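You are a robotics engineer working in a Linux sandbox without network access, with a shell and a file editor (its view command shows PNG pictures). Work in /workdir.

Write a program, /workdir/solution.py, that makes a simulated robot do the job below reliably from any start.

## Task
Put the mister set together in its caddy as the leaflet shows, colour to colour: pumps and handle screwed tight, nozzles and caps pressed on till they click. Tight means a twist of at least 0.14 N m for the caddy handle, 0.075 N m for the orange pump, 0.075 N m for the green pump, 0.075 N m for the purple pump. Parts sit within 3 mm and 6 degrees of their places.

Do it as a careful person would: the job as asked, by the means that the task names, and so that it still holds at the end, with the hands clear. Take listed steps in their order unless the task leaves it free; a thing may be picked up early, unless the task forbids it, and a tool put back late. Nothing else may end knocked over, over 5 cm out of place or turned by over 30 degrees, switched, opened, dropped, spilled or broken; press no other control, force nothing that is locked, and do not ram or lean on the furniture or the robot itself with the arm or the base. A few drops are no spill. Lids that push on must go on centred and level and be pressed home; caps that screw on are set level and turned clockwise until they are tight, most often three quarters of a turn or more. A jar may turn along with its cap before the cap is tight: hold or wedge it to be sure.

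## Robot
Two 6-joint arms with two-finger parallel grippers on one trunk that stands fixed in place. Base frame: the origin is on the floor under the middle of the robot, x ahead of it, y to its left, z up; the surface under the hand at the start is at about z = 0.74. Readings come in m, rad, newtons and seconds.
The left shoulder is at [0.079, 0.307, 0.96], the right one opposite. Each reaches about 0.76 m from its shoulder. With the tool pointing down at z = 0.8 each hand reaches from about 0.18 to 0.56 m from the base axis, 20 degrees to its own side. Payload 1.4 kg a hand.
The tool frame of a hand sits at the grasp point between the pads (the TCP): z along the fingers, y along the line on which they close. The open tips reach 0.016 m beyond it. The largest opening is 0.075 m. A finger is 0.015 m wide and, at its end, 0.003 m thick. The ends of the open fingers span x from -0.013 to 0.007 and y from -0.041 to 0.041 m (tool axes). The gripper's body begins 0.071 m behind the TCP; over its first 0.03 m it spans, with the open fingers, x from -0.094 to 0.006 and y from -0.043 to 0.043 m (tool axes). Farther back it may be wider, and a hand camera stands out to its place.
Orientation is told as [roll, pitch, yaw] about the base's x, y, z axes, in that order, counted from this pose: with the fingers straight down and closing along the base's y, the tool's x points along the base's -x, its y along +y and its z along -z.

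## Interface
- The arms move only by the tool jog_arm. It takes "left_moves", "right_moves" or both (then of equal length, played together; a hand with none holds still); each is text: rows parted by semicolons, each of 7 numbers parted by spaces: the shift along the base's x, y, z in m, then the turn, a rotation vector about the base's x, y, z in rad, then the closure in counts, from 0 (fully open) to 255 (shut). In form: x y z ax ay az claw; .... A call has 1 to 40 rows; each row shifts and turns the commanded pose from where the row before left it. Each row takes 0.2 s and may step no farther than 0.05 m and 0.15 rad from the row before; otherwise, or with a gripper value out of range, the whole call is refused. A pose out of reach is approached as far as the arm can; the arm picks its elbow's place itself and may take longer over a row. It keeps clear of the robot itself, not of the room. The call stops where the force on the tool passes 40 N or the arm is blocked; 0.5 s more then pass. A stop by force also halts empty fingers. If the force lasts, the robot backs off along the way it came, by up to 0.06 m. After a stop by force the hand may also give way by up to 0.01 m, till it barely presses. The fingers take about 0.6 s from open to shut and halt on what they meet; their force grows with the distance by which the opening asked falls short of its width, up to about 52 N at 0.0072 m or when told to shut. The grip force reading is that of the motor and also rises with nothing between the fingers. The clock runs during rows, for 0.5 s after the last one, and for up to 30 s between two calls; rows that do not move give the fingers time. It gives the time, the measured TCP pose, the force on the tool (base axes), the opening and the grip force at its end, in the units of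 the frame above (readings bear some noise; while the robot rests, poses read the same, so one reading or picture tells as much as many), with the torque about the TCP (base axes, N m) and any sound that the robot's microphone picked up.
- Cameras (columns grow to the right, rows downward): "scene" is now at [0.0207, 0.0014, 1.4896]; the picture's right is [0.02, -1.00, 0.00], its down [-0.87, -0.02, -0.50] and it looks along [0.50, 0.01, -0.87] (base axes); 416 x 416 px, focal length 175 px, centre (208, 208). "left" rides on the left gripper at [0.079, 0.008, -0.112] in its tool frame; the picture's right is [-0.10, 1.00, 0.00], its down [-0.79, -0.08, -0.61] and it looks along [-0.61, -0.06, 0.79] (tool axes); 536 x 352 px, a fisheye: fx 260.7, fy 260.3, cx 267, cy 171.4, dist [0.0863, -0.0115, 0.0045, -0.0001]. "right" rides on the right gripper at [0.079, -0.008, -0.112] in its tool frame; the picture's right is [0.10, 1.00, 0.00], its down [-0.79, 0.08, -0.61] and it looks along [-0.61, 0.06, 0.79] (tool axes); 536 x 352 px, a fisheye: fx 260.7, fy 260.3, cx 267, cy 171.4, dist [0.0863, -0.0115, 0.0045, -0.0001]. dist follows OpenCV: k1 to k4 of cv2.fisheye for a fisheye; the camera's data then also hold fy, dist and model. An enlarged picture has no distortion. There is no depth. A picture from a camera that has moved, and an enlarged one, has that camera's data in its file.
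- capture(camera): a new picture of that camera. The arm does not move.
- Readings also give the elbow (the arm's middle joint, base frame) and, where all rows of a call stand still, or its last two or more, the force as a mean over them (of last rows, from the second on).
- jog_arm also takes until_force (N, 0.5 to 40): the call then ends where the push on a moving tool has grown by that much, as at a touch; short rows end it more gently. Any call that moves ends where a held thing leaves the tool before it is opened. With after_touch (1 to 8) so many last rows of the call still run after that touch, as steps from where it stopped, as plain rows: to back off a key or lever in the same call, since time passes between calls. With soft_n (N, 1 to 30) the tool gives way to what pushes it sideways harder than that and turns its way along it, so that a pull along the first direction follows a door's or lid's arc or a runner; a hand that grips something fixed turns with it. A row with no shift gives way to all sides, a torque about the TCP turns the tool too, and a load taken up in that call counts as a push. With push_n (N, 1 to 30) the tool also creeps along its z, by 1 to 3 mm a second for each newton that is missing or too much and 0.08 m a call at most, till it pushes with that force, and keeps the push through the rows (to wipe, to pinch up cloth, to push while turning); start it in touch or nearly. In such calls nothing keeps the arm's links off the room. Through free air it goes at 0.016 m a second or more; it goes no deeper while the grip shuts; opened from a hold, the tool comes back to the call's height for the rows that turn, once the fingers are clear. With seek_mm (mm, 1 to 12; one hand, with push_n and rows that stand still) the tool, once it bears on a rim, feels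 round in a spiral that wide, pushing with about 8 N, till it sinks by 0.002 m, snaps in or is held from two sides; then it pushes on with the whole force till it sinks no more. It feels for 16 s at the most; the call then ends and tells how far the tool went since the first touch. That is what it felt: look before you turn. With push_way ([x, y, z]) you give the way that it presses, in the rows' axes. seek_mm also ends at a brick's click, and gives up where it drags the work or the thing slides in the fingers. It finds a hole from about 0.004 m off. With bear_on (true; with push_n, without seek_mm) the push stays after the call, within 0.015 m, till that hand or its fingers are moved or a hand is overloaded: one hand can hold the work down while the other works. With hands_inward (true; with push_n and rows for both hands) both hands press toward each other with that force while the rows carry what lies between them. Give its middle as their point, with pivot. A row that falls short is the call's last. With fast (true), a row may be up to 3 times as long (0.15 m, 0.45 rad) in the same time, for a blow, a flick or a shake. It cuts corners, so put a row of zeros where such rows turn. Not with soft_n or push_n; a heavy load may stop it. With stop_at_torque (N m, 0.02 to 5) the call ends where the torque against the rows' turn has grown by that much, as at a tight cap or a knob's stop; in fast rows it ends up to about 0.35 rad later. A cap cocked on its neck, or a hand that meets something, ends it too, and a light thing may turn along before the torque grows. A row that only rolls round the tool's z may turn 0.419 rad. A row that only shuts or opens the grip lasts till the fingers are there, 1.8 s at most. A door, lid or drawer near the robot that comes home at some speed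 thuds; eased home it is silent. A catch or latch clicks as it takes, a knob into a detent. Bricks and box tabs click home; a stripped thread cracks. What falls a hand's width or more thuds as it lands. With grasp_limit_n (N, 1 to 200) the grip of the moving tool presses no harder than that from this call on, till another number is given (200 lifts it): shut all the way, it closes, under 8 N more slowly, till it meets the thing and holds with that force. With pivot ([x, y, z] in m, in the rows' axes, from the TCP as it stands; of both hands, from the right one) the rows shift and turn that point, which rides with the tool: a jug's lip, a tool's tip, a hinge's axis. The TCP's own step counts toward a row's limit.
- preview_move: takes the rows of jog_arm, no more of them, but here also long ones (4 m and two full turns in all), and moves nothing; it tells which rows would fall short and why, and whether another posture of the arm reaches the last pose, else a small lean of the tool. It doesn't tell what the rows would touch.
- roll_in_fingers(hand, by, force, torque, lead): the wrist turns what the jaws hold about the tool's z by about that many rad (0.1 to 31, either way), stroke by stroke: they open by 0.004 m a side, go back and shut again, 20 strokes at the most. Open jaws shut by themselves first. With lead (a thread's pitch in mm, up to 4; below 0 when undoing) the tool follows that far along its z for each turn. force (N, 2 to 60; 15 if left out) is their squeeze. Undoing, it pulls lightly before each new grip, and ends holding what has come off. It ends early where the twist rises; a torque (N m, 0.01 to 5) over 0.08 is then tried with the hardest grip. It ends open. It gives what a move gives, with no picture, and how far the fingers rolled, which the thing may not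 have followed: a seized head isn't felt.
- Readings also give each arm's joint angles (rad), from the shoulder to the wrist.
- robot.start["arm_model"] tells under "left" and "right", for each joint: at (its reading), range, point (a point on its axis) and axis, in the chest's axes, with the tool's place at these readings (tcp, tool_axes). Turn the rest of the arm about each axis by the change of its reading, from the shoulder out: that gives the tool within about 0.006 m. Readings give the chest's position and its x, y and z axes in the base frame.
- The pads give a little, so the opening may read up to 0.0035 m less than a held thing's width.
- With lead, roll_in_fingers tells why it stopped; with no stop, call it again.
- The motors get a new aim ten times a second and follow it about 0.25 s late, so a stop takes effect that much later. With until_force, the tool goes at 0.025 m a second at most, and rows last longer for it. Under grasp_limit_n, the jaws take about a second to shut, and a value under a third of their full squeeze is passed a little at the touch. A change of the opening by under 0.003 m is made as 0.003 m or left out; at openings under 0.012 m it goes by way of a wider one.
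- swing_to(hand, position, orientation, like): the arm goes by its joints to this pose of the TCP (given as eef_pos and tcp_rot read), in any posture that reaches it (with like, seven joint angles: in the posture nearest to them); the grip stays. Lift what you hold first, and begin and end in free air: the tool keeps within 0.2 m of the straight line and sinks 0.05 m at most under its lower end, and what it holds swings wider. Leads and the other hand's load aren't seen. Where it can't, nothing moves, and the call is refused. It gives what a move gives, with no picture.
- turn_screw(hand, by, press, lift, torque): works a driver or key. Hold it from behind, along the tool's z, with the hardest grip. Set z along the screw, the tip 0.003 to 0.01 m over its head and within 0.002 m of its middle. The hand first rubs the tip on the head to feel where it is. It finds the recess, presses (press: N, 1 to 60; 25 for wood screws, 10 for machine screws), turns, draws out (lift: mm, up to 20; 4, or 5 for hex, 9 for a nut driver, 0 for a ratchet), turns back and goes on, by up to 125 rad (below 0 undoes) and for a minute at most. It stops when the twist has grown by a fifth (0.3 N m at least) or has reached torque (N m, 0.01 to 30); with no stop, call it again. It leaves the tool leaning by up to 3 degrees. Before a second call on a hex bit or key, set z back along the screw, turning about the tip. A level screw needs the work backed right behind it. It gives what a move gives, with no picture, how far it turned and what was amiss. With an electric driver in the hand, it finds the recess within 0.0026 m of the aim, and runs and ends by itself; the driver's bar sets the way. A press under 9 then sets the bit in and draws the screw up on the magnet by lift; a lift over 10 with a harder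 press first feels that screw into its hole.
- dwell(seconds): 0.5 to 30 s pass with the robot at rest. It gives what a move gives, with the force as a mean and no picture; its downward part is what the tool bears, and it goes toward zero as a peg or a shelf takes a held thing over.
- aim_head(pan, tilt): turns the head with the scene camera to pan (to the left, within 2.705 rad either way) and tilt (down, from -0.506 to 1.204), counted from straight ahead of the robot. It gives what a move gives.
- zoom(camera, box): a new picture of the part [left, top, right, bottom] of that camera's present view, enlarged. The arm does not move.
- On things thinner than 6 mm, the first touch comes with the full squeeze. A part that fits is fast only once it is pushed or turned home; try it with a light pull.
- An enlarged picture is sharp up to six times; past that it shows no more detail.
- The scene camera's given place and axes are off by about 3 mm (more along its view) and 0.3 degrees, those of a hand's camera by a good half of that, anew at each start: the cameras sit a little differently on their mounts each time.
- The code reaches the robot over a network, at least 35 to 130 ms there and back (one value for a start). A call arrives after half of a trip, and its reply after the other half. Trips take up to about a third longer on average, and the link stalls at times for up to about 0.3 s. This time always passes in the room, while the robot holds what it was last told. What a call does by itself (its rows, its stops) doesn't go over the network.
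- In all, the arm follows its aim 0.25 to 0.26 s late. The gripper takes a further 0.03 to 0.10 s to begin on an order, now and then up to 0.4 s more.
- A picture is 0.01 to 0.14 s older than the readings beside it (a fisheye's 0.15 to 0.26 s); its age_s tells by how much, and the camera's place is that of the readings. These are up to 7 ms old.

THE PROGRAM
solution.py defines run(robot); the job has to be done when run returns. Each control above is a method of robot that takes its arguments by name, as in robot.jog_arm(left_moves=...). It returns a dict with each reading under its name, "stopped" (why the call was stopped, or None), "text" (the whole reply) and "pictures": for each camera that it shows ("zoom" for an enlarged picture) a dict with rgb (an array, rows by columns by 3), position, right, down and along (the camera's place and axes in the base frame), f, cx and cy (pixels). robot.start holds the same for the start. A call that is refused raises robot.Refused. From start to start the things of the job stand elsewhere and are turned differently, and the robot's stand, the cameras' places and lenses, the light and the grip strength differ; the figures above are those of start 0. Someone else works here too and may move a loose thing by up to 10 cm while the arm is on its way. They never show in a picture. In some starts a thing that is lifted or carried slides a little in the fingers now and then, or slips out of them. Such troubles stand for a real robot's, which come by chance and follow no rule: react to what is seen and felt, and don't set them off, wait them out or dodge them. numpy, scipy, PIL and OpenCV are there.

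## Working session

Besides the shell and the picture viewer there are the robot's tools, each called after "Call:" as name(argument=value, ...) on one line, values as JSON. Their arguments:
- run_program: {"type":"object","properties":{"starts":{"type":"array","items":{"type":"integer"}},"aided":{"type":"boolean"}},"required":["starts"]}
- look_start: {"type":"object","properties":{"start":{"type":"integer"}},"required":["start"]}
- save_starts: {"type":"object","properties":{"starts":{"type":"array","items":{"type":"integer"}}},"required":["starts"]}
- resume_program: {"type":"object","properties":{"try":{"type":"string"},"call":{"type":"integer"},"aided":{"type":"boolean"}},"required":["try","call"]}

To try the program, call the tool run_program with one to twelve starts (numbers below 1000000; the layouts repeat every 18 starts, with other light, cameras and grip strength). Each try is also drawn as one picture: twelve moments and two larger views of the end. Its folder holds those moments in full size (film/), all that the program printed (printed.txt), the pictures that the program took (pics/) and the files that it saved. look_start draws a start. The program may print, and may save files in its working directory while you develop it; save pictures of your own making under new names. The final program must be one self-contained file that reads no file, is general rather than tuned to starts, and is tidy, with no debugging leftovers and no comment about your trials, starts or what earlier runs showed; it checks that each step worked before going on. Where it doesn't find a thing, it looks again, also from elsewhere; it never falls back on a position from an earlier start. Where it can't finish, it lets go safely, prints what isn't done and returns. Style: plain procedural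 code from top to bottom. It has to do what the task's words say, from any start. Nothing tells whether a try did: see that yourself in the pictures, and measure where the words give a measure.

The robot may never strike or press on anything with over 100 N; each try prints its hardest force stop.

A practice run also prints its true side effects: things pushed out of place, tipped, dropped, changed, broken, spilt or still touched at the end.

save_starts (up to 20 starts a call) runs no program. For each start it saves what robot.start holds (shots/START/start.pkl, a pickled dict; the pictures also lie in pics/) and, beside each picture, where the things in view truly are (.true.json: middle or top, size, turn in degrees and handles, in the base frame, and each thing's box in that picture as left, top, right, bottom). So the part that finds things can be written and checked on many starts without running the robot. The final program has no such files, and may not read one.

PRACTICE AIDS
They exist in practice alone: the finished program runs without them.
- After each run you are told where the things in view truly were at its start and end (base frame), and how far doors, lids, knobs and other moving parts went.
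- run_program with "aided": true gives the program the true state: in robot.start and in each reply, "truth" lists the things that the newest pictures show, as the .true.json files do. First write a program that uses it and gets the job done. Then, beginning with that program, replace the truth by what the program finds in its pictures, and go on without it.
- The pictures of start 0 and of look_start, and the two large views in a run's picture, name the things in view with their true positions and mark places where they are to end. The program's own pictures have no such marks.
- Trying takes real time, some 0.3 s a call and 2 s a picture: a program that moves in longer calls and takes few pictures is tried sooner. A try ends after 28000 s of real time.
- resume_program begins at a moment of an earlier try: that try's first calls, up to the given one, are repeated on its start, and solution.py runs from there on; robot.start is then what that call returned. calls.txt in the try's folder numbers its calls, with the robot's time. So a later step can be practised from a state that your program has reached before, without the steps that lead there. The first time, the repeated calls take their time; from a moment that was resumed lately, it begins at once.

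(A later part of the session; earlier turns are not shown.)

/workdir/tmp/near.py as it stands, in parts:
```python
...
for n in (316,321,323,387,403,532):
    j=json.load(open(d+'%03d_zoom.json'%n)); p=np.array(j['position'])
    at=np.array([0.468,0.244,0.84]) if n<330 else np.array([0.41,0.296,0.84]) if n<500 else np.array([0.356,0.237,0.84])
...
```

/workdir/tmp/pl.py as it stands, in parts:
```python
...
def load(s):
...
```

View /workdir/tmp/m254.png

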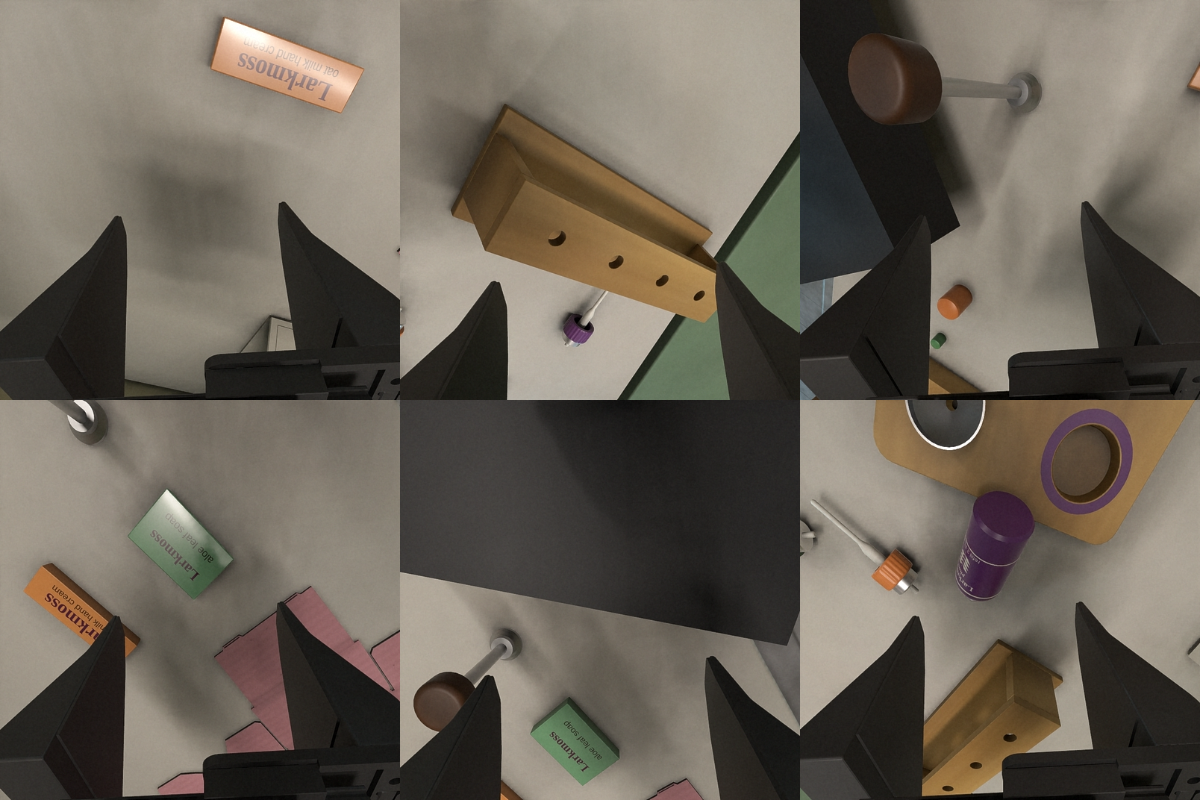

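```bash
cd /workdir && sed -n 1,215p src/p9*.py
```

```text
# ---------------------------------------------------------------- setting a part on its seat

# For each kind: the height of its place over its seat's foot; how far above that place it begins its way down, passes
# over its seat, meets the seat's mouth and comes to rest by itself; and the step by which it feels for the mouth.
FITS = {kind: dict(zip(('place', 'rise', 'clear', 'mouth', 'rest', 'step'), np.array(heights) * MM)) for kind, heights in {
    'funnel': (9, 50, 17, 16.8, 0, 1.2), 'bottle': (9, 50, 17.6, 17.5, 0, 1.2), 'pump': (17.5, 95, 65.2, 10.2, 6, 3.0),
    'nozzle': (79.2, 40, 7.7, 7.55, 7.5, 0.9), 'cap': (71, 52, 22, 8.3, 8, 1.0), 'handle': (28.4, 42, 12.6, 12.3, 4, 1.6)}.items()}
# Steps ahead of the camera, the way in which a picture tells least, and across.
SEARCH = ((0, 0), (-1, 0), (1, 0), (0, 0), (-2, 0), (2, 0), (-0.5, -0.6), (0.5, 0.6), (-0.5, 0.6), (0.5, -0.6), (-3, 0), (3, 0))
PUSH_GRIPS = {'nozzle': 45, 'cap': 35}


def seat_of(name):
    kind, colour = PARTS[name]
    return {'pump': '%s bottle' % colour, 'nozzle': '%s pump' % colour, 'cap': '%s pump' % colour}.get(kind, 'caddy')


def place_of(name):
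    kind, colour = PARTS[name]
    across = {'bottle': SOCKETS.get(colour), 'funnel': FUNNEL_HOLE}.get(kind, (0, 0))
    return things[seat_of(name)]['pose'] @ shift([*across, FITS[kind]['place']])


def stack_under(name):
    """The parts that are set in the socket where this one belongs, from the bottle up."""
    below = itertools.takewhile(lambda other: other != name, PARTS)
    return [other for other in below if PARTS[other][1] == PARTS[name][1] and other in things and things[other]['state'] == 'set']


def moved_to(pose, place):
    """A round part's pose, brought to a place with as little turning as it needs."""
    pose = swing(pose[:3, 2], place[:3, 2]) @ pose
    return shift(place[:3, 3] - pose[:3, 3]) @ pose


def refit_caddy(view, reach):
    """Fit the caddy to a picture, starting from where it would stand level on the table. Tells how well it shows."""
    before = things['caddy']['pose']
    before = standing_at([*before[:2, 3], heading(before[:, 0])], world['table'])
    pose, share, _ = fit(view, [('caddy', np.eye(4))], before, before @ shift(UP * CADDY_TOP),
                         [reach, reach, 1 * MM, 0.002, 0.002, 5 * reach], reach, others_than('caddy'))
    if share > 0.6:
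        set_caddy(pose)
    return share


def glance_at_caddy(hand):
    refit_caddy(look(hand, apply(things['caddy']['pose'], UP * CADDY_TOP), 0.11), 6 * MM)


def refit_seat(view, name, reach):
    """Fit what a part goes on to a picture: the caddy, or the stack in its socket. Tells how well it shows."""
    if seat_of(name) == 'caddy':
        return refit_caddy(view, reach)
    stack = stack_under(name)
    pieces = [(things[part]['kind'], inverse(things[stack[0]]['pose']) @ things[part]['pose']) for part in stack]
    socket = place_of(stack[0])
    pose, share, _ = fit(view, pieces, socket, socket, [1.5 * MM, 1.5 * MM, 1 * MM, 0.008, 0.008, 0], reach, others_than(*stack))
    if share > 0.5:
        for part, (_, inner) in zip(stack, pieces):
            things[part]['pose'] = pose @ inner
    return share


def look_at_seat(hand, name):
    """A picture of a part together with its seat."""
    ends = np.array([middle_of(things[name]), place_of(name)[:3, 3] - UP * 15 * MM])
    return look(hand, ends.mean(0), length(ends[1] - ends[0]) / 2 + (70 if seat_of(name) == 'caddy' else 30) * MM)


def check_both(hand, name, reach):
    """Measure the held part and its seat in one picture."""
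    view = look_at_seat(hand, name)
    check_load(hand, view)
    if refit_seat(view, name, reach) < 0.5 and in_picture(view, project(view, place_of(name)[:3, 3]), 40):
        raise Trouble('the seat of the %s is not where it was' % name)


def lip_of(name):
    """The point of a part, in its own frame, that meets the seat's mouth."""
    return UP * (56 * MM if things[name]['kind'] == 'pump' else 0)


def enter(hand, name, spin):
    """Bring a held part down on its seat. Plunges that end in the air show by how much the aim must be trimmed."""
    arm, kind, lip = arms[hand], things[name]['kind'], lip_of(name)
    heights = FITS[kind]
    lead = lead_down(hand, shift(UP * heights['mouth']) @ spin @ inverse(arm['hold']))
    trim = np.zeros(3)

    def go_to(height, drop):
        goal = shift(offset) @ moved_to(spin, place_of(name)) @ shift(UP * height)
        plunge(hand, shift(trim) @ goal @ inverse(arm['hold']), max(drop, height_over_place(name) - height), lead)
        miss = apply(things[name]['pose'], lip) - apply(goal, lip)
        say('   plunge to %.1f' % (height * 1000), 'miss', miss * 1000, 'trim', trim * 1000)
        if max(length(miss), length(trim)) > 14 * MM:
            raise Trouble('the %s is held up on its way down' % name)
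        return miss

    ahead, correction = level(heading(spin[:3, 3] - camera_now(hand)[:3, 3])), np.zeros(3)
    for attempt, (out, across) in enumerate(SEARCH[:1] * (kind in PUSH_GRIPS) + SEARCH):
        wanted = (out * ahead + across * np.cross(UP, ahead)) * heights['step']
        offset = wanted + correction
        say('  attempt', name, attempt, 'correction %.1f %.1f' % (correction @ ahead * 1000, np.cross(ahead, correction)[2] * 1000))
        if attempt == 0:
            trim = trim - go_to(heights['clear'] + 13 * MM, 18 * MM)
        trim = trim - go_to(heights['clear'] + 6 * MM, 18 * MM) * (0.8 if attempt == 0 else 0.3)
        check_both(hand, name, 4 * MM)
        if kind == 'pump' and any(go_to(heights['clear'] - depth, 18 * MM)[2] > 4 * MM for depth in (8 * MM, 24 * MM)):
            continue
        for count in range(5):
            miss = go_to(heights['mouth'] + 4.5 * MM, 18 * MM)
            trim = trim - 0.5 * miss
            if length(miss[:2]) < (0.45 + 0.1 * count) * MM and abs(miss[2]) < 2 * MM:
                break
        if kind in PUSH_GRIPS:
            miss = go_to(heights['mouth'] - 1.5 * MM, 24 * MM)
            squeeze(hand, PUSH_GRIPS[kind])
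            sink(hand, 0, arm['hold'][:3, 3], 2)
            arm['touch'] = tool_now(hand)
            aside = press_on(hand, name)
            if aside is None:
                return
            correction = correction - 0.7 * (aside - wanted - miss * [1, 1, 0])
            if length(correction) > 6 * MM:
                correction = -correction / 3  # a part that sinks behind its seat looks like one that is short of it
        else:
            go_to(heights['mouth'] - (3 if kind == 'pump' else 6.5) * MM, 27 * MM)
            arm['swing'] = LOOSE_SWING
            if kind == 'handle':
                check_both(hand, name, 4 * MM)
            if kind == 'pump' or over_seat(name, 6 * MM) < heights['mouth'] - 3.5 * MM:
                sink(hand, max(height_over_place(name) - heights['rest'], 0), apply(arm['hold'], lip), 3)
                return
        arm['swing'] = LOOSE_SWING
    raise Trouble('the %s does not go in' % name)


def height_over_place(name):
    return apply(inverse(place_of(name)), things[name]['pose'][:3, 3])[2]


def shows_on_seat(view, name, heights, needed=0.5):
    """Fit a part that has been left on its seat at one of some heights to a picture. Tells whether it shows there."""
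    if not view:
        return False
    refit_seat(view, name, 5 * MM)
    starts = [place_of(name) @ shift(UP * height) for height in heights]
    others = others_than(name, *stack_under(name)[1:])
    pose, share, _ = max((fit(view, [(things[name]['kind'], np.eye(4))], start, start, [0.5 * MM, 0.5 * MM, 2 * MM, 0.02, 0.02, 0],
                              3 * MM, others) for start in starts), key=lambda result: result[1])
    say('  inspect', name, 'off', apply(inverse(place_of(name)), pose[:3, 3]) * 1000, 'tilt %.1f' % np.degrees(angle_between(pose[:3, 2], UP)), 'share %.2f' % share)
    if share > needed:
        things[name]['pose'] = pose
    return share > needed


def side_view(name, yaw=0.0):
    """A picture of a part on its seat, as nearly as may be at an angle to the line on which the fingers closed on it."""
    return close_view(name, 0.11 if seat_of(name) == 'caddy' else 0.045, 10 * apply(turn(UP * yaw), things[name]['pinch']))


def is_on_seat(name):
    """Whether a part that did not show on its seat shows there plainly from one of two other sides."""
    heights = np.linspace(0, FITS[things[name]['kind']]['mouth'], 3)
    return any(shows_on_seat(side_view(name, yaw), name, heights, 0.65) for yaw in (-np.pi / 4, np.pi / 4))


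def inspect(hand, name, heights, may_leave=False):
    """Look at a part on its seat, from elsewhere too if need be and the hand may leave. Gives its height over its place."""
    things[name]['pose'] = place_of(name) @ shift(UP * heights[0])
    if not (shows_on_seat(look_at_seat(hand, name), name, heights) or may_leave and shows_on_seat(side_view(name), name, heights)):
        things[name]['doubted'] = True
        raise Trouble('the %s does not show on its seat' % name)
    return height_over_place(name)


def seen_on_seat(hand, name, lifted=0.0):
    """Where a held part is from its place, by a picture alone, which holds also while a load bends the arm.

    The picture gives a sight line. Gives its point nearest to the seat's axis, where the part is if it is centred,
    and how far the part is aside if it rests on its seat's mouth.
    """
    view = look_at_seat(hand, name)
    check_load(hand, view)
    seat, place = stack_under(name), place_of(name)
    pieces = [(things[part]['kind'], inverse(place) @ things[part]['pose']) for part in seat]
    pose, share, _ = max((fit(view, pieces, start, start, [5 * MM] * 3 + [0.03] * 3, 11 * MM, others_than(*seat), 0)
                          for start in (place, shift(UP * lifted) @ place)[:1 + (lifted > 0)]), key=lambda result: result[1])
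    if share < 0.5:
        raise Trouble('the seat of the %s does not show' % name)
    eye, foot = apply(place @ inverse(pose), [view['eye'], things[name]['pose'][:3, 3]]) - place[:3, 3]
    ray = unit(foot - eye)
    over = foot - ray * (foot[:2] @ ray[:2]) / (ray[:2] @ ray[:2])
    beyond = np.clip((FITS[things[name]['kind']]['mouth'] - over[2]) * ray[2] / (ray[2] ** 2 + 0.03), -4 * MM, 4 * MM)
    say('   seen height %.1f beyond %.1f across %.1f dep %.0f' % (over[2] * 1000, beyond * 1000, np.cross(unit(ray * [1, 1, 0]), over)[2] * 1000, -np.degrees(np.arcsin(ray[2]))))
    return over, (over + beyond * ray) * [1, 1, 0]


def press_home(hand, name, touch):
    """Press a held part down harder and harder till it snaps. Tells whether it has been pressed in full.

    Given the height at which the part touched, stop early unless it gives way from there along the seat's axis.
    """
    arm = arms[hand]
    aim, load, caught = arm['aim'], bearing(hand, arm['q'], arm['hold'][:3, 3], 1.0), True
    for force in range(3, PUSHES[things[name]['kind']] + 1, 3):
        try:
            send(hand, np.linspace(arm['aim'], aim + force * load, 4)[1:])
        except Stopped:
            break
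        say('   press', force, world['reading'][hand + '_ft_force'], 'height %.1f' % (height_over_place(name) * 1000))
        if force == 9 and touch is not None and not arm['snapped']:
            over = seen_on_seat(hand, name)[0]
            caught = over[2] < touch - 0.7 * MM and length(over[:2]) < (0.7 if things[name]['kind'] == 'nozzle' else 2) * MM
```

```bash
cd /workdir && cat > tools/sheet.py <<'EOF'
"""sheet.py RUN first last [cols] : contact sheet of the hand-camera zooms of a run"""
import sys, glob, json, os, cv2, numpy as np
run, a, b = sys.argv[1], int(sys.argv[2]), int(sys.argv[3]); cols = int(sys.argv[4]) if len(sys.argv) > 4 else 6
ims = []
for f in sorted(glob.glob('/workdir/runs/%s/pics/*_zoom.png' % run), key=lambda f: int(os.path.basename(f).split('_')[0])):
    k = int(os.path.basename(f).split('_')[0])
    if a <= k <= b and json.load(open(f[:-3] + 'json'))['position'][2] < 1.35:
        im = cv2.resize(cv2.imread(f), (1440 // cols,) * 2, interpolation=cv2.INTER_AREA)
        cv2.putText(im, str(k), (3, 16), 0, .55, (0, 255, 255), 2); ims.append(im)
print(len(ims))
ims += [0 * ims[0]] * (-len(ims) % cols)
cv2.imwrite('/workdir/tmp/sheet.png', np.vstack([np.hstack(ims[i:i + cols]) for i in range(0, len(ims), cols)]))
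EOF
ls runs/064_start238/pics | grep zoom.png | sort -n | tail -1; python3 - <<'EOF'
import glob, json, os
ks=[]
for f in sorted(glob.glob('/workdir/runs/064_start238/pics/*_zoom.json'), key=lambda f: int(os.path.basename(f).split('_')[0])):
    k = int(os.path.basename(f).split('_')[0])
    if k>800 and json.load(open(f))['position'][2]<1.35: ks.append(k)
print(ks)
EOF
```

```text
1145_zoom.png
[804, 810, 815, 821, 824, 825, 828, 837, 841, 849, 855, 868, 874, 877, 878, 881, 889, 899, 905, 911, 931, 937, 940, 941, 944, 951, 960, 966, 970, 974, 978, 984, 987, 994, 999, 1006, 1009, 1010, 1013, 1017, 1029, 1030, 1033, 1037, 1049, 1050, 1053, 1057, 1070, 1071, 1074, 1081, 1093, 1094, 1097, 1102, 1114, 1115, 1118, 1124, 1138, 1145]
```

```bash
cd /workdir && python3 tools/sheet.py 064_start238 940 1102 6; sed -n 215,300p src/p9*.py
```

```text
34
            caught = over[2] < touch - 0.7 * MM and length(over[:2]) < (0.7 if things[name]['kind'] == 'nozzle' else 2) * MM
        if arm['snapped'] or not caught:
            break
    send(hand, np.linspace(arm['aim'], aim, force // 4 + 2)[1:])
    things[name]['presses'] = things[name].get('presses', 0) + caught
    return caught or arm['snapped']


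def comes_free(hand, name):
    """Lift a held part a little and tell whether its seat stays behind; if that comes along, put both back."""
    arm = arms[hand]
    height = min(seen_on_seat(hand, name)[0][2], FITS[things[name]['kind']]['mouth'] + 2 * MM)
    glide(hand, shift(UP * 12 * MM) @ arm['touch'], 0.3, learn=False)
    if seen_on_seat(hand, name, 12 * MM)[0][2] > height + 3 * MM:
        arm['touch'] = None
        return True
    glide(hand, arm['touch'], 0.3, learn=False)
    return False


def press_on(hand, name):
    """Press home a held part that touches its seat. If it is not centred, lift it off and give how far it was aside.

    A nozzle that is pressed hard off centre jams on the stem, so it has to be seen to give way first, or to hold on.
    """
    kind = things[name]['kind']
    for tugs in range(3):
        over, aside = seen_on_seat(hand, name)
        sure = tugs == 2 or kind == 'cap' and over[2] < FITS[kind]['mouth'] - 3 * MM
        if (tugs or kind == 'cap' or length(aside) < 2.5 * MM) and press_home(hand, name, None if sure else over[2]):
            return None
        if comes_free(hand, name):
            break
    return aside


def count_as_set(name):
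    things[name].update(state='set', pose=place_of(name))


def leave_on_seat(hand, name):
    """Let go of a part on its seat, and see how it sits."""
    thing = things[name]
    kind, heights = thing['kind'], FITS[thing['kind']]
    highest = {'pump': 14 * MM, 'handle': 7.5 * MM}.get(kind, 4.5 * MM)
    if kind in PUSH_GRIPS and not arms[hand]['snapped']:
        highest = 1.8 * MM if thing.get('presses', 0) > 1 else -np.inf
    thing.update({'out of sight': True, 'seen closely': True})
    let_go(hand, 'started' if kind in PUSHES else 'loose')
    back_off(hand)
    height = inspect(hand, name, [heights['rest'] * (kind in THREADS), heights['mouth']], may_leave=True)
    if height > highest or angle_between(thing['pose'][:3, 2], UP) > 0.09:
        thing['state'] = 'started' if kind in (*PUSH_GRIPS, 'pump') else 'loose'
        raise Trouble('the %s has not gone home' % name)
    if kind not in THREADS:
        count_as_set(name)


def set_on_seat(hand, name, spin):
    """Bring a held part to its seat and leave it there, pushed home unless it is to be screwed."""
    hover = shift(UP * FITS[things[name]['kind']]['rise']) @ spin @ inverse(arms[hand]['hold'])
    travel(hand, motor_angles(hand, hover)[0], pace=0.7)
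    rest(hand)
    if seat_of(name) != 'caddy':
        glance_at_caddy(hand)
    check_both(hand, name, 8 * MM)
    enter(hand, name, spin)
    leave_on_seat(hand, name)


def press_again(name):
    """Take hold of a part that has not gone home and press it home, or else lift it off."""
    hand = grasp(name)
    squeeze(hand, PUSH_GRIPS[things[name]['kind']])
    if press_on(hand, name) is None:
        leave_on_seat(hand, name)
    else:
        lift(hand, 30 * MM)


def lean_of(name):
    """By how much a part on its seat has swung about the line on which the fingers closed; a look along that line shows it."""
    view = side_view(name)
    if not view or refit_seat(view, name, 6 * MM) < 0.5:
        return 0.0
    place = things[name]['pose'] = place_of(name)
```

View /workdir/tmp/sheet.png

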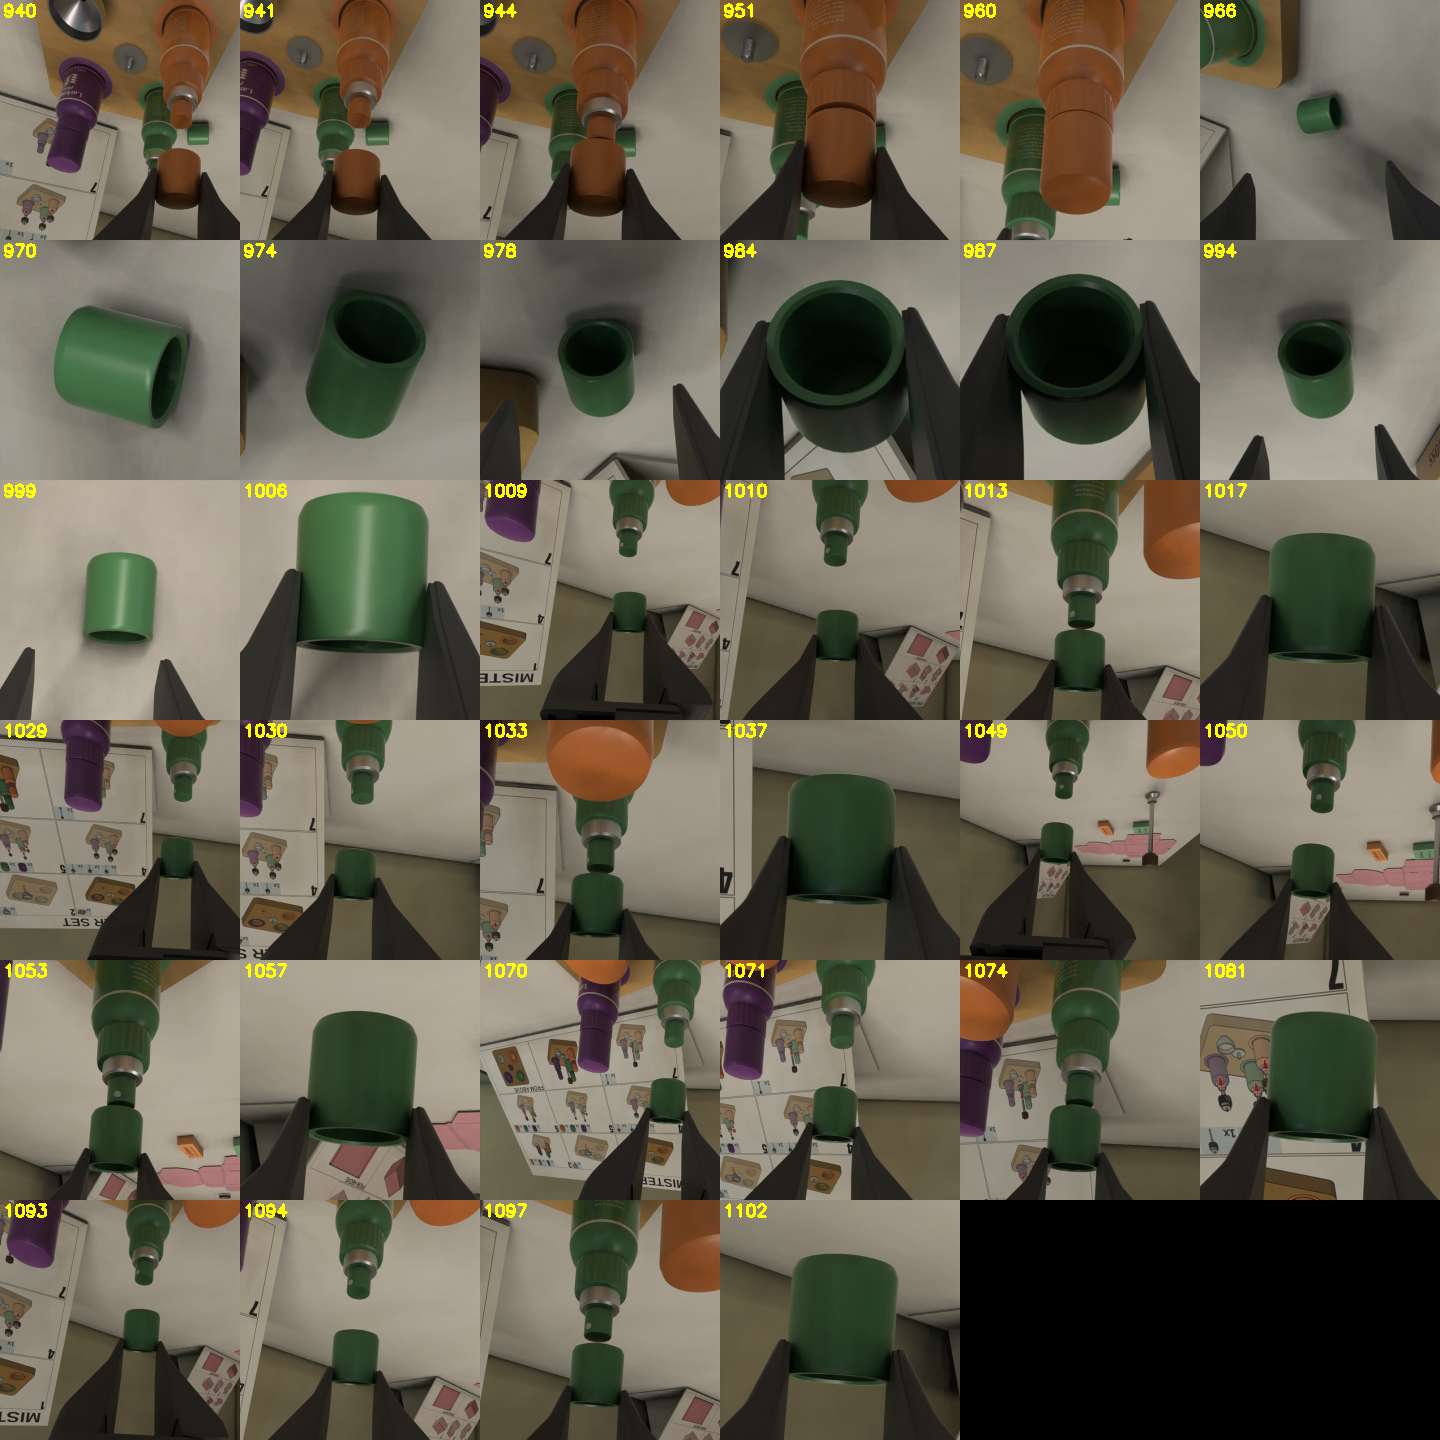

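```bash
cd /workdir && python3 - <<'EOF'
import glob, json, os
ks=[]
for f in sorted(glob.glob('/workdir/runs/064_start218/pics/*_zoom.json'), key=lambda f: int(os.path.basename(f).split('_')[0])):
    k = int(os.path.basename(f).split('_')[0])
    j=json.load(open(f))
    if k>1000 and j['position'][2]<1.35: ks.append(k)
print(ks)
EOF
python3 tools/sheet.py 064_start218 1085 1500 7; sed -n 1,110p src/p4*.py
```

```text
[1022, 1027, 1031, 1035, 1070, 1074, 1079, 1084, 1088, 1092, 1096, 1100, 1123, 1127, 1131, 1155, 1193, 1198, 1203, 1207, 1211, 1216, 1220, 1224, 1262, 1266, 1271, 1276, 1280, 1285, 1291, 1297, 1335, 1339, 1343, 1348, 1352, 1356, 1360]
31
# ---------------------------------------------------------------- pictures and fitting shapes to them

SIGHT_STEPS = np.r_[np.arange(1.2, 30, 1.2), np.arange(30, 180, 3.0), np.arange(180, 400, 10.0)] * MM


def camera_pose(picture):
    pose = shift(picture['position'])
    pose[:3, :3] = Rotation.from_matrix(np.array([picture['right'], picture['down'], picture['along']]).T).as_matrix()
    return pose


def camera_now(camera):
    if camera == 'scene':
        return world['scene fix'] @ camera_pose(world['lens']['scene'])
    return tool_now(camera) @ arms[camera]['mount'] @ nudge(arms[camera]['errors'][18:24])


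def project(view, points):
    local = apply(view['to camera'], points)
    return local[..., :2] / np.maximum(local[..., 2:], 1e-3) * view['f'] + view['centre']


def rays(view, pixels):
    pixels = (np.asarray(pixels, float) - view['centre']) / view['f']
    return np.concatenate([pixels, np.ones_like(pixels[..., :1])], -1) @ view['to camera'][:3, :3]


def on_level(view, pixels, height):
    """Where the rays through pixels meet a level plane."""
    ray = rays(view, pixels)
    return view['eye'] + ray * ((height - view['eye'][2]) / np.minimum(ray[..., 2:], -1e-3))


def in_picture(view, pixels, border=3):
    return (pixels > border).all(-1) & (pixels < np.array(view['rgb'].shape[1::-1]) - 1 - border).all(-1)


def with_shades(view):
    """Add a smoothed picture, its logarithmic hue and brightness, whose steps count alike in light and shade, and its white.

    The brightest quarter is taken for the white of the table, unless it is unlike that of the camera's first picture.
    """
    view['smooth'] = cv2.GaussianBlur(view['rgb'].astype(np.float32), (0, 0), 0.9)
    shades = np.log(view['smooth'] + 12)
    grey = shades.mean(2, keepdims=True)
    view['shades'], view['blurred'] = np.dstack([2.5 * (shades - grey), grey]), {}
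    some = view['smooth'][::4, ::4].reshape(-1, 3)
    white = np.log(np.median(some[some.sum(1) >= np.percentile(some.sum(1), 75)], axis=0) + 4)
    first = world['whites'].setdefault(view['camera'], white)
    view['white'] = white if np.ptp(white - first) < 0.05 and np.mean(white - first) > -0.25 else first
    return view


def look(camera, point, radius):
    """An enlarged picture of the ball of this radius round a point."""
    lens = world['lens'][camera]
    local = apply(inverse(camera_now(camera)), point)
    off_axis = angle_between(local, UP)
    if camera == 'scene':
        bend, half = np.tan(min(off_axis, 1.2)), radius / max(local[2], 0.1) * lens['f']
    else:
        bend = off_axis * (1 + sum(k * off_axis ** (2 * i + 2) for i, k in enumerate(lens['dist'])))
        half = np.arctan(radius / length(local)) * lens['f']
    size = np.array(lens['rgb'].shape[1::-1])
    half = np.clip(half, 30, size[1] / 2)
    middle = np.clip(unit(local[:2]) * bend * lens['f'] + [lens['cx'], lens['cy']], half, size - half)
    box = [int(v) for v in np.r_[middle - half, middle + half]]
    picture = world['robot'].zoom(camera=camera, box=box)['pictures']['zoom']
    pose = camera_now(camera)
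    return with_shades({'camera': camera, 'rgb': picture['rgb'], 'f': picture['f'], 'eye': pose[:3, 3],
                        'centre': np.array([picture['cx'], picture['cy']]) - 0.5, 'to camera': inverse(pose)})


def hidden(view, points, solids, margin):
    """Which points lie behind one of the solids or behind the camera's own fingers."""
    ways = unit(view['eye'] - points)
    out = np.zeros(len(points), bool)
    for solid in solids:
        near = ~out & (length(np.cross(middle_of(solid) - points, ways)) < solid['extent'] + margin)
        if near.any():
            out[near] = (distance_to(solid, points[near, None] + ways[near, None] * SIGHT_STEPS[:, None]) < margin).any(1)
    if view['camera'] != 'scene':
        to_tool = inverse(tool_now(view['camera']))
        out |= behind_fingers(apply(to_tool, view['eye']), apply(to_tool, points), arms[view['camera']]['width'])
    return out


def visible_lines(view, pieces, pose, others):
    """The lines that a rigid group of pieces (kind, pose in the group) shows at a pose, in the group's frame."""
    own = [new_thing(kind, pose @ inner) for kind, inner in pieces]
    spacing = min(6 * length(pose[:3, 3] - view['eye']) / view['f'], own[0]['extent'] / 4)
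    points, tangents = [], []
    for kind, inner in pieces:
        local, tangent = outline(kind, apply(inverse(pose @ inner), view['eye']), spacing)
        points.append(apply(inner, local))
        tangents.append(tangent @ inner[:3, :3].T)
    points, tangents = np.vstack(points), np.vstack(tangents)
    placed = apply(pose, points)
    keep = in_picture(view, project(view, placed))
    keep[keep] = ~hidden(view, placed[keep], own, -0.15 * MM)
    keep[keep] = ~hidden(view, placed[keep], others, max(1.0 * MM, spacing / 3))
    return points[keep], tangents[keep]


def pixels_and_normals(view, pose, points, tangents):
    pixels = project(view, apply(pose, points))
    along = unit(project(view, apply(pose, points + 1e-4 * tangents)) - pixels)
    return pixels, np.c_[along[:, 1], -along[:, 0]]
```

View /workdir/tmp/sheet.png

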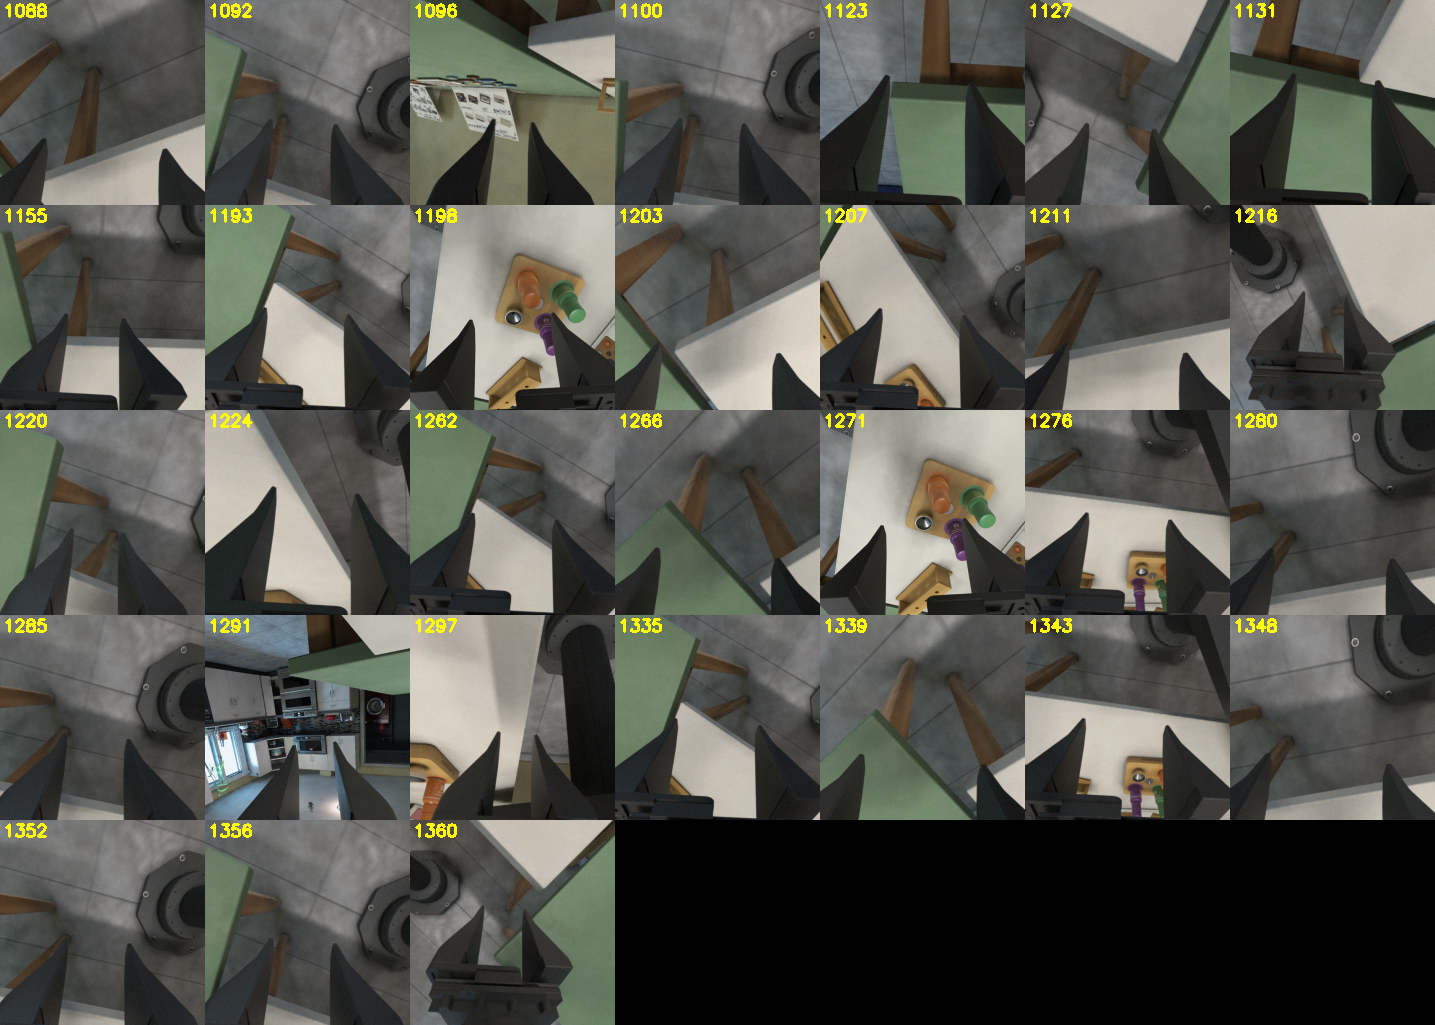

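```bash
cd /workdir && ls runs/063_start218/ runs/063_start218/v | head -70 | tr '\n' ' '; sed -n 1,70p runs/063_start218/printed.txt | cut -c1-170; cat src/devhook.py | head -70; sed -n 60,160p src/p6*.py
```

```text
runs/063_start218/: calls.txt cp_end.pkl cp_funnel_108.pkl cp_green_bottle_192.pkl cp_green_cap_1403.pkl cp_green_nozzle_1179.pkl cp_green_nozzle_1297.pkl cp_green_pump_379.pkl cp_green_pump_654.pkl cp_handle_1551.pkl cp_handle_1567.pkl cp_handle_1582.pkl cp_handle_1597.pkl cp_handle_1612.pkl cp_handle_1627.pkl cp_handle_1642.pkl cp_orange_bottle_216.pkl cp_orange_bottle_272.pkl cp_orange_cap_1440.pkl cp_orange_cap_1503.pkl cp_orange_nozzle_1253.pkl cp_orange_pump_485.pkl cp_purple_bottle_152.pkl cp_purple_cap_1357.pkl cp_purple_nozzle_1120.pkl cp_purple_pump_316.pkl cp_purple_pump_624.pkl cp_purple_pump_784.pkl cp_ready.pkl dev.txt film film.png pics printed.txt solution.py v  runs/063_start218/v: 001.jpg 001.pkl 002.jpg 002.pkl 003.jpg 003.pkl 004.jpg 004.pkl 005.jpg 005.pkl 006.jpg 006.pkl 007.jpg 007.pkl 008.jpg 008.pkl 009.jpg 009.pkl 010.jpg 010.pkl 011.jpg 011.pkl 012.jpg 012.pkl 013.jpg 013.pkl 014.jpg 014.pkl 015.jpg 015.pkl 016.jpg Trouble: the orange bottle does not show on its seat
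Trouble: the purple pump does not show on its seat
Trouble: the green pump does not show on its seat
Trouble: the purple pump does not show on its seat
Trouble: the green nozzle does not show on its seat
Trouble: the orange cap does not show on its seat
Trouble: neither hand can get the handle to its place
Trouble: neither hand can get the handle to its place
Trouble: neither hand can get the handle to its place
Trouble: neither hand can get the handle to its place
Trouble: neither hand can get the handle to its place
Trouble: neither hand can get the handle to its place
Trouble: neither hand can get the handle to its place
Not done: handle

# ================= dev hooks (never in the final file)
import pickle as _pickle, time as _time, os as _os, traceback as _tb
np.set_printoptions(linewidth=200, suppress=True, precision=2)
_DEV = dict(calls=0, views=0, fits=0, log=open('dev.txt', 'w', buffering=1), reuse=None)
def say(*a):
    print('[%d %.0fs]' % (_DEV['calls'], world.get('reading', {}).get('t', 0)), *a, file=_DEV['log'])
class _Counting:
    def __init__(s, robot): s.r = robot; s.start = robot.start; s.Refused = robot.Refused
    def __getattr__(s, name):
        def call(**k):
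            _DEV['calls'] += 1
            r = getattr(s.r, name)(**k)
            extra = [l for l in r.get('text', '').split('\n') if l and not l.startswith(('left_', 'right_', 'chest', 'head', 't:', 'taken', 'truth', 'stops so far')) and 'joints allow' not in l and 'times; it has' not in l]
            if extra: say('  ROBOT', name, extra)
            if 'truth' in r: _DEV.setdefault('truth', {}).update({t['name']: t for t in r['truth']})
            return r
        return call
_look0, _fit0, _overview0, _find_part0, _find_block0 = look, fit, overview, find_part, find_block
def _keep(view):
    _DEV['views'] += 1; view['n'] = _DEV['views']
    _os.makedirs('v', exist_ok=True)
    _pickle.dump(dict(view={k: v for k, v in view.items() if k not in ('shades', 'smooth', 'blurred', 'tints', 'draw')}, arms=arms, things=things, table=world['table'], truth=_DEV.get('truth', {}),
                      world={k: v for k, v in world.items() if k not in ('robot', 'lens', 'reading', 'sightings', 'ways', 'trouble')}), open('v/%03d.pkl' % view['n'], 'wb'))
    cv2.imwrite('v/%03d.jpg' % view['n'], view['rgb'][..., ::-1])
    return view
def look(camera, point, radius): return _keep(_look0(camera, point, radius))
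def overview(): return _keep(_overview0())
def _draw(view, pieces, pose, share, others):
    im = view.setdefault('draw', np.clip(view['rgb'][..., ::-1] * 1.15, 0, 255).astype(np.uint8))
    P, T = visible_lines(view, pieces, pose, others)
    if len(P):
        for u in project(view, apply(pose, P)): cv2.circle(im, (int(round(u[0])), int(round(u[1]))), 1, (0, 255, 255) if share > .6 else (0, 0, 255), -1)
    cv2.imwrite('v/%03d.jpg' % view['n'], im)
    return len(P)
def fit(view, pieces, pose, frame, spread, reach, others=(), *more):
    out = _fit0(view, pieces, pose, frame, spread, reach, others, *more)
    if not _DEV.get('quiet'):
        n = _draw(view, pieces, out[0], out[1], others)
        d = six_of(inverse(frame) @ out[0] @ inverse(pose) @ frame)
        say('  fit v%d' % view['n'], view['camera'][0], '+'.join(p[0] for p in pieces), '%.2f n%d' % (out[1], n), (d[:3] * 1000).round(1), np.degrees(d[3:]).round(1))
    return out
def find_part(view, name, poses):
    _DEV['quiet'] = True; out = _find_part0(view, name, poses); _DEV['quiet'] = False
    if out[0] > .55: _draw(view, [(PARTS[name][0], np.eye(4))], out[1], out[0], others_than(name))
    if out[0] > .3: say('   try v%d' % view['n'], name, '%.2f' % out[0])
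    return out
def find_block(view, kind, spots, yaws):
    _DEV['quiet'] = True; out = _find_block0(view, kind, spots, yaws); _DEV['quiet'] = False
    return out
def checkpoint(name):
    _pickle.dump(dict(world={k: v for k, v in world.items() if k not in ('robot', 'trouble')}, arms=arms, things=things, calls=_DEV['calls'], views=_DEV['views'], truth=_DEV.get('truth', {})), open('cp_%s.pkl' % name, 'wb'))
    say('CHECKPOINT', name, 'call', _DEV['calls'])
def restore(robot, path):
    d = _pickle.load(open('/workdir/runs/' + path, 'rb'))
    for store, key in ((world, 'world'), (arms, 'arms'), (things, 'things')): store.clear(); store.update(d[key])
    world['robot'] = robot; _DEV['calls'] = d['calls']; _DEV['views'] = d['views']; _DEV['truth'] = d['truth']
def run(robot):
    t0 = _time.process_time()
    try:
        experiment(_Counting(robot))
    except Exception:
        say(_tb.format_exc()); print(_tb.format_exc()[-600:])
    say('END cpu %.0f' % (_time.process_time() - t0))
    checkpoint('end')
def twist_of(reading, hand, axis):
    lever = np.array(reading[hand + '_eef_pos']) - axis
    return (np.array(reading[hand + '_moment']) + np.cross(lever, reading[hand + '_ft_force']))[2]
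    """
    arm = arms[hand]
    q = np.atleast_2d(q)
    tools, (_, joints, axes) = tool_at(hand, q), chain(arm, q)
    outward = unit(joints[:, 4] - joints[:, 5] - ((joints[:, 4] - joints[:, 5]) * axes[:, 5]).sum(1)[:, None] * axes[:, 5])
    links = [joints[:, 4] + 0.028 * outward] + [joints[:, 3] + s * (joints[:, 2] - joints[:, 3]) for s in (0, 0.2, 0.4)]
    centres = np.concatenate([at_tools(tools, balls[:, :3]), np.stack(links, 1)], 1)
    radii = np.broadcast_to(np.r_[balls[:, 3], np.full(len(links), 0.042)], centres.shape[:2])
    gaps = np.minimum(centres[..., 2] - radii - world['table'] - floor, reach_out)
    gaps = np.minimum(gaps, 3 * gaps_to_robot(centres, radii))
    span = (length(centres - tools[:, None, :3, 3]) + radii).max(1)
    for name, thing in things.items():
        if name not in skip and name != arm['load']:
            reach = thing['extent'] + reach_out
            near = np.zeros(gaps.shape, bool)
            some = length(tools[:, :3, 3] - middle_of(thing)) < span + reach
            near[some] = length(centres[some] - middle_of(thing)) - radii[some] < reach
            gaps[near] = np.minimum(gaps[near], distance_to(thing, centres[near]) - radii[near])
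    return gaps.min(1)


def balls_now(hand):
    arm = arms[hand]
    balls = hand_balls(arm['width'])
    return np.vstack([balls, load_balls(things[arm['load']]['kind'], arm['hold'])]) if arm['load'] else balls


def raised(hand, q):
    """Motor angles above some others, with how much higher they are: straight up, or with the shoulder drawn back."""
    limits, heights = arms[hand]['range'], np.array([0.05, 0.1])
    straight, room = motor_angles(hand, np.array([shift(UP * height) @ tool_at(hand, q) for height in heights]))
    options = [(height, above) for height, above, spare in zip(heights, straight, room) if spare > 0.03 and np.abs(above - q).max() < 0.7]
    low, high = np.minimum(limits[:, 0] + 0.05, q), np.maximum(limits[:, 1] - 0.05, q)
    return options + [(0.4 * angle, np.clip(q + angle * np.array([0, -1, 0, 1, 0, 0]), low, high))
                      for angle in (0, 0.08, 0.18, 0.3, 0.45, 0.65)]


def travel(hand, goal, margin=0.025, pace=1.0, anyway=False):
    """Go to motor angles by the lowest of some arched ways that stays high and keeps a margin from everything."""
    start, balls = arms[hand]['q'], balls_now(hand)
    arms[hand]['goal'] = tool_at(hand, goal)
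    ends = clearance(hand, [start, goal], balls)
    cruise = world['table'] + (0.095 if 'handle' in things else 0.16)
    best = (-np.inf, -np.inf, None)
    for first, last in sorted(itertools.product(raised(hand, start), raised(hand, goal)), key=lambda pair: pair[0][0] + pair[1][0]):
        corners = [start, first[1], last[1], goal]
        path = np.vstack([np.linspace(a, b, int(np.abs(b - a).max() / 0.05) + 2) for a, b in zip(corners, corners[1:])])
        tools = tool_at(hand, path)
        gone, to_go = (length(tools[:, :3, 3] - tools[end, :3, 3]) for end in (0, -1))
        lowest = (tools[:, 2, :3] @ balls[:, :3].T).min(1) + tools[:, 2, 3]
        height = (lowest - np.minimum(cruise, np.minimum(lowest[0] + 0.4 * gone, lowest[-1] + 0.4 * to_go))).min()
        spare = (clearance(hand, path, balls) - np.minimum(margin, np.minimum(ends[0] + 0.15 * gone, ends[1] + 0.15 * to_go))).min()
        best = max(best, (min(spare, -0.002), min(height, -0.008), corners[1:]), key=lambda way: way[:2])
        if best[:2] == (-0.002, -0.008):
            break
    if best[0] < -0.6 * margin and not anyway:
        raise Trouble('no clear way for the %s arm' % hand)
    return follow(hand, best[2], pace)


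def park(hand):
    """Fold an arm out to its side, clear of the other arm and of the scene camera's view."""
    aside = heading(world['facing'][:, 0]) * (1 if hand == 'left' else -1)
    parked = np.array([-1.4 - max(aside, 0), 0.0, 1.6, 1.42, np.pi / 2, 0.0])
    if np.abs(parked - arms[hand]['q']).max() > 0.1:
        travel(hand, parked, 0.04, anyway=True)


def take_turn(hand):
    park(HANDS[1 - HANDS.index(hand)])


def viewpoint(hand, point, yaw, tilt, distance, lean=0.0):
    """The tool pose whose camera sees a point at a distance, just clear of the fingertips."""
    pose = turn(level(yaw) * lean) @ tool_pose([0, 0, 0], yaw, tilt)
    camera = pose @ arms[hand]['mount']
    return shift(point - apply(camera, unit(np.array([0, -0.33, 1])) * distance)) @ pose


def azimuth_from(hand, point):
    return heading(point - arms[hand]['point'][0])


def viewpoints(hand, point, distances, margin, floor=0.0):
    """Motor angles from which a hand's camera sees a point from over a floor, and where the camera then is."""
    poses = np.array([viewpoint(hand, point, azimuth_from(hand, point) + yaw, tilt, distance, lean) for yaw, tilt, distance, lean in
                      itertools.product(np.linspace(-1.5, 1.5, 7), (-0.25, 0, 0.25, 0.5), distances, (-0.4, 0, 0.4))])
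    options, room = motor_angles(hand, poses)
    usable = (room > 0.1) & (clearance(hand, options, hand_balls(FULL_OPENING), (), floor) > margin)
    return options[usable], (poses[usable] @ arms[hand]['mount'])[:, :3, 3]


def look_from(hand, q, point, radius):
    take_turn(hand)
    open_to(hand, FULL_OPENING)
    travel(hand, q, 0.04)
    rest(hand)
    return look(hand, point, radius)


def sight_caddy(hand, count):
```

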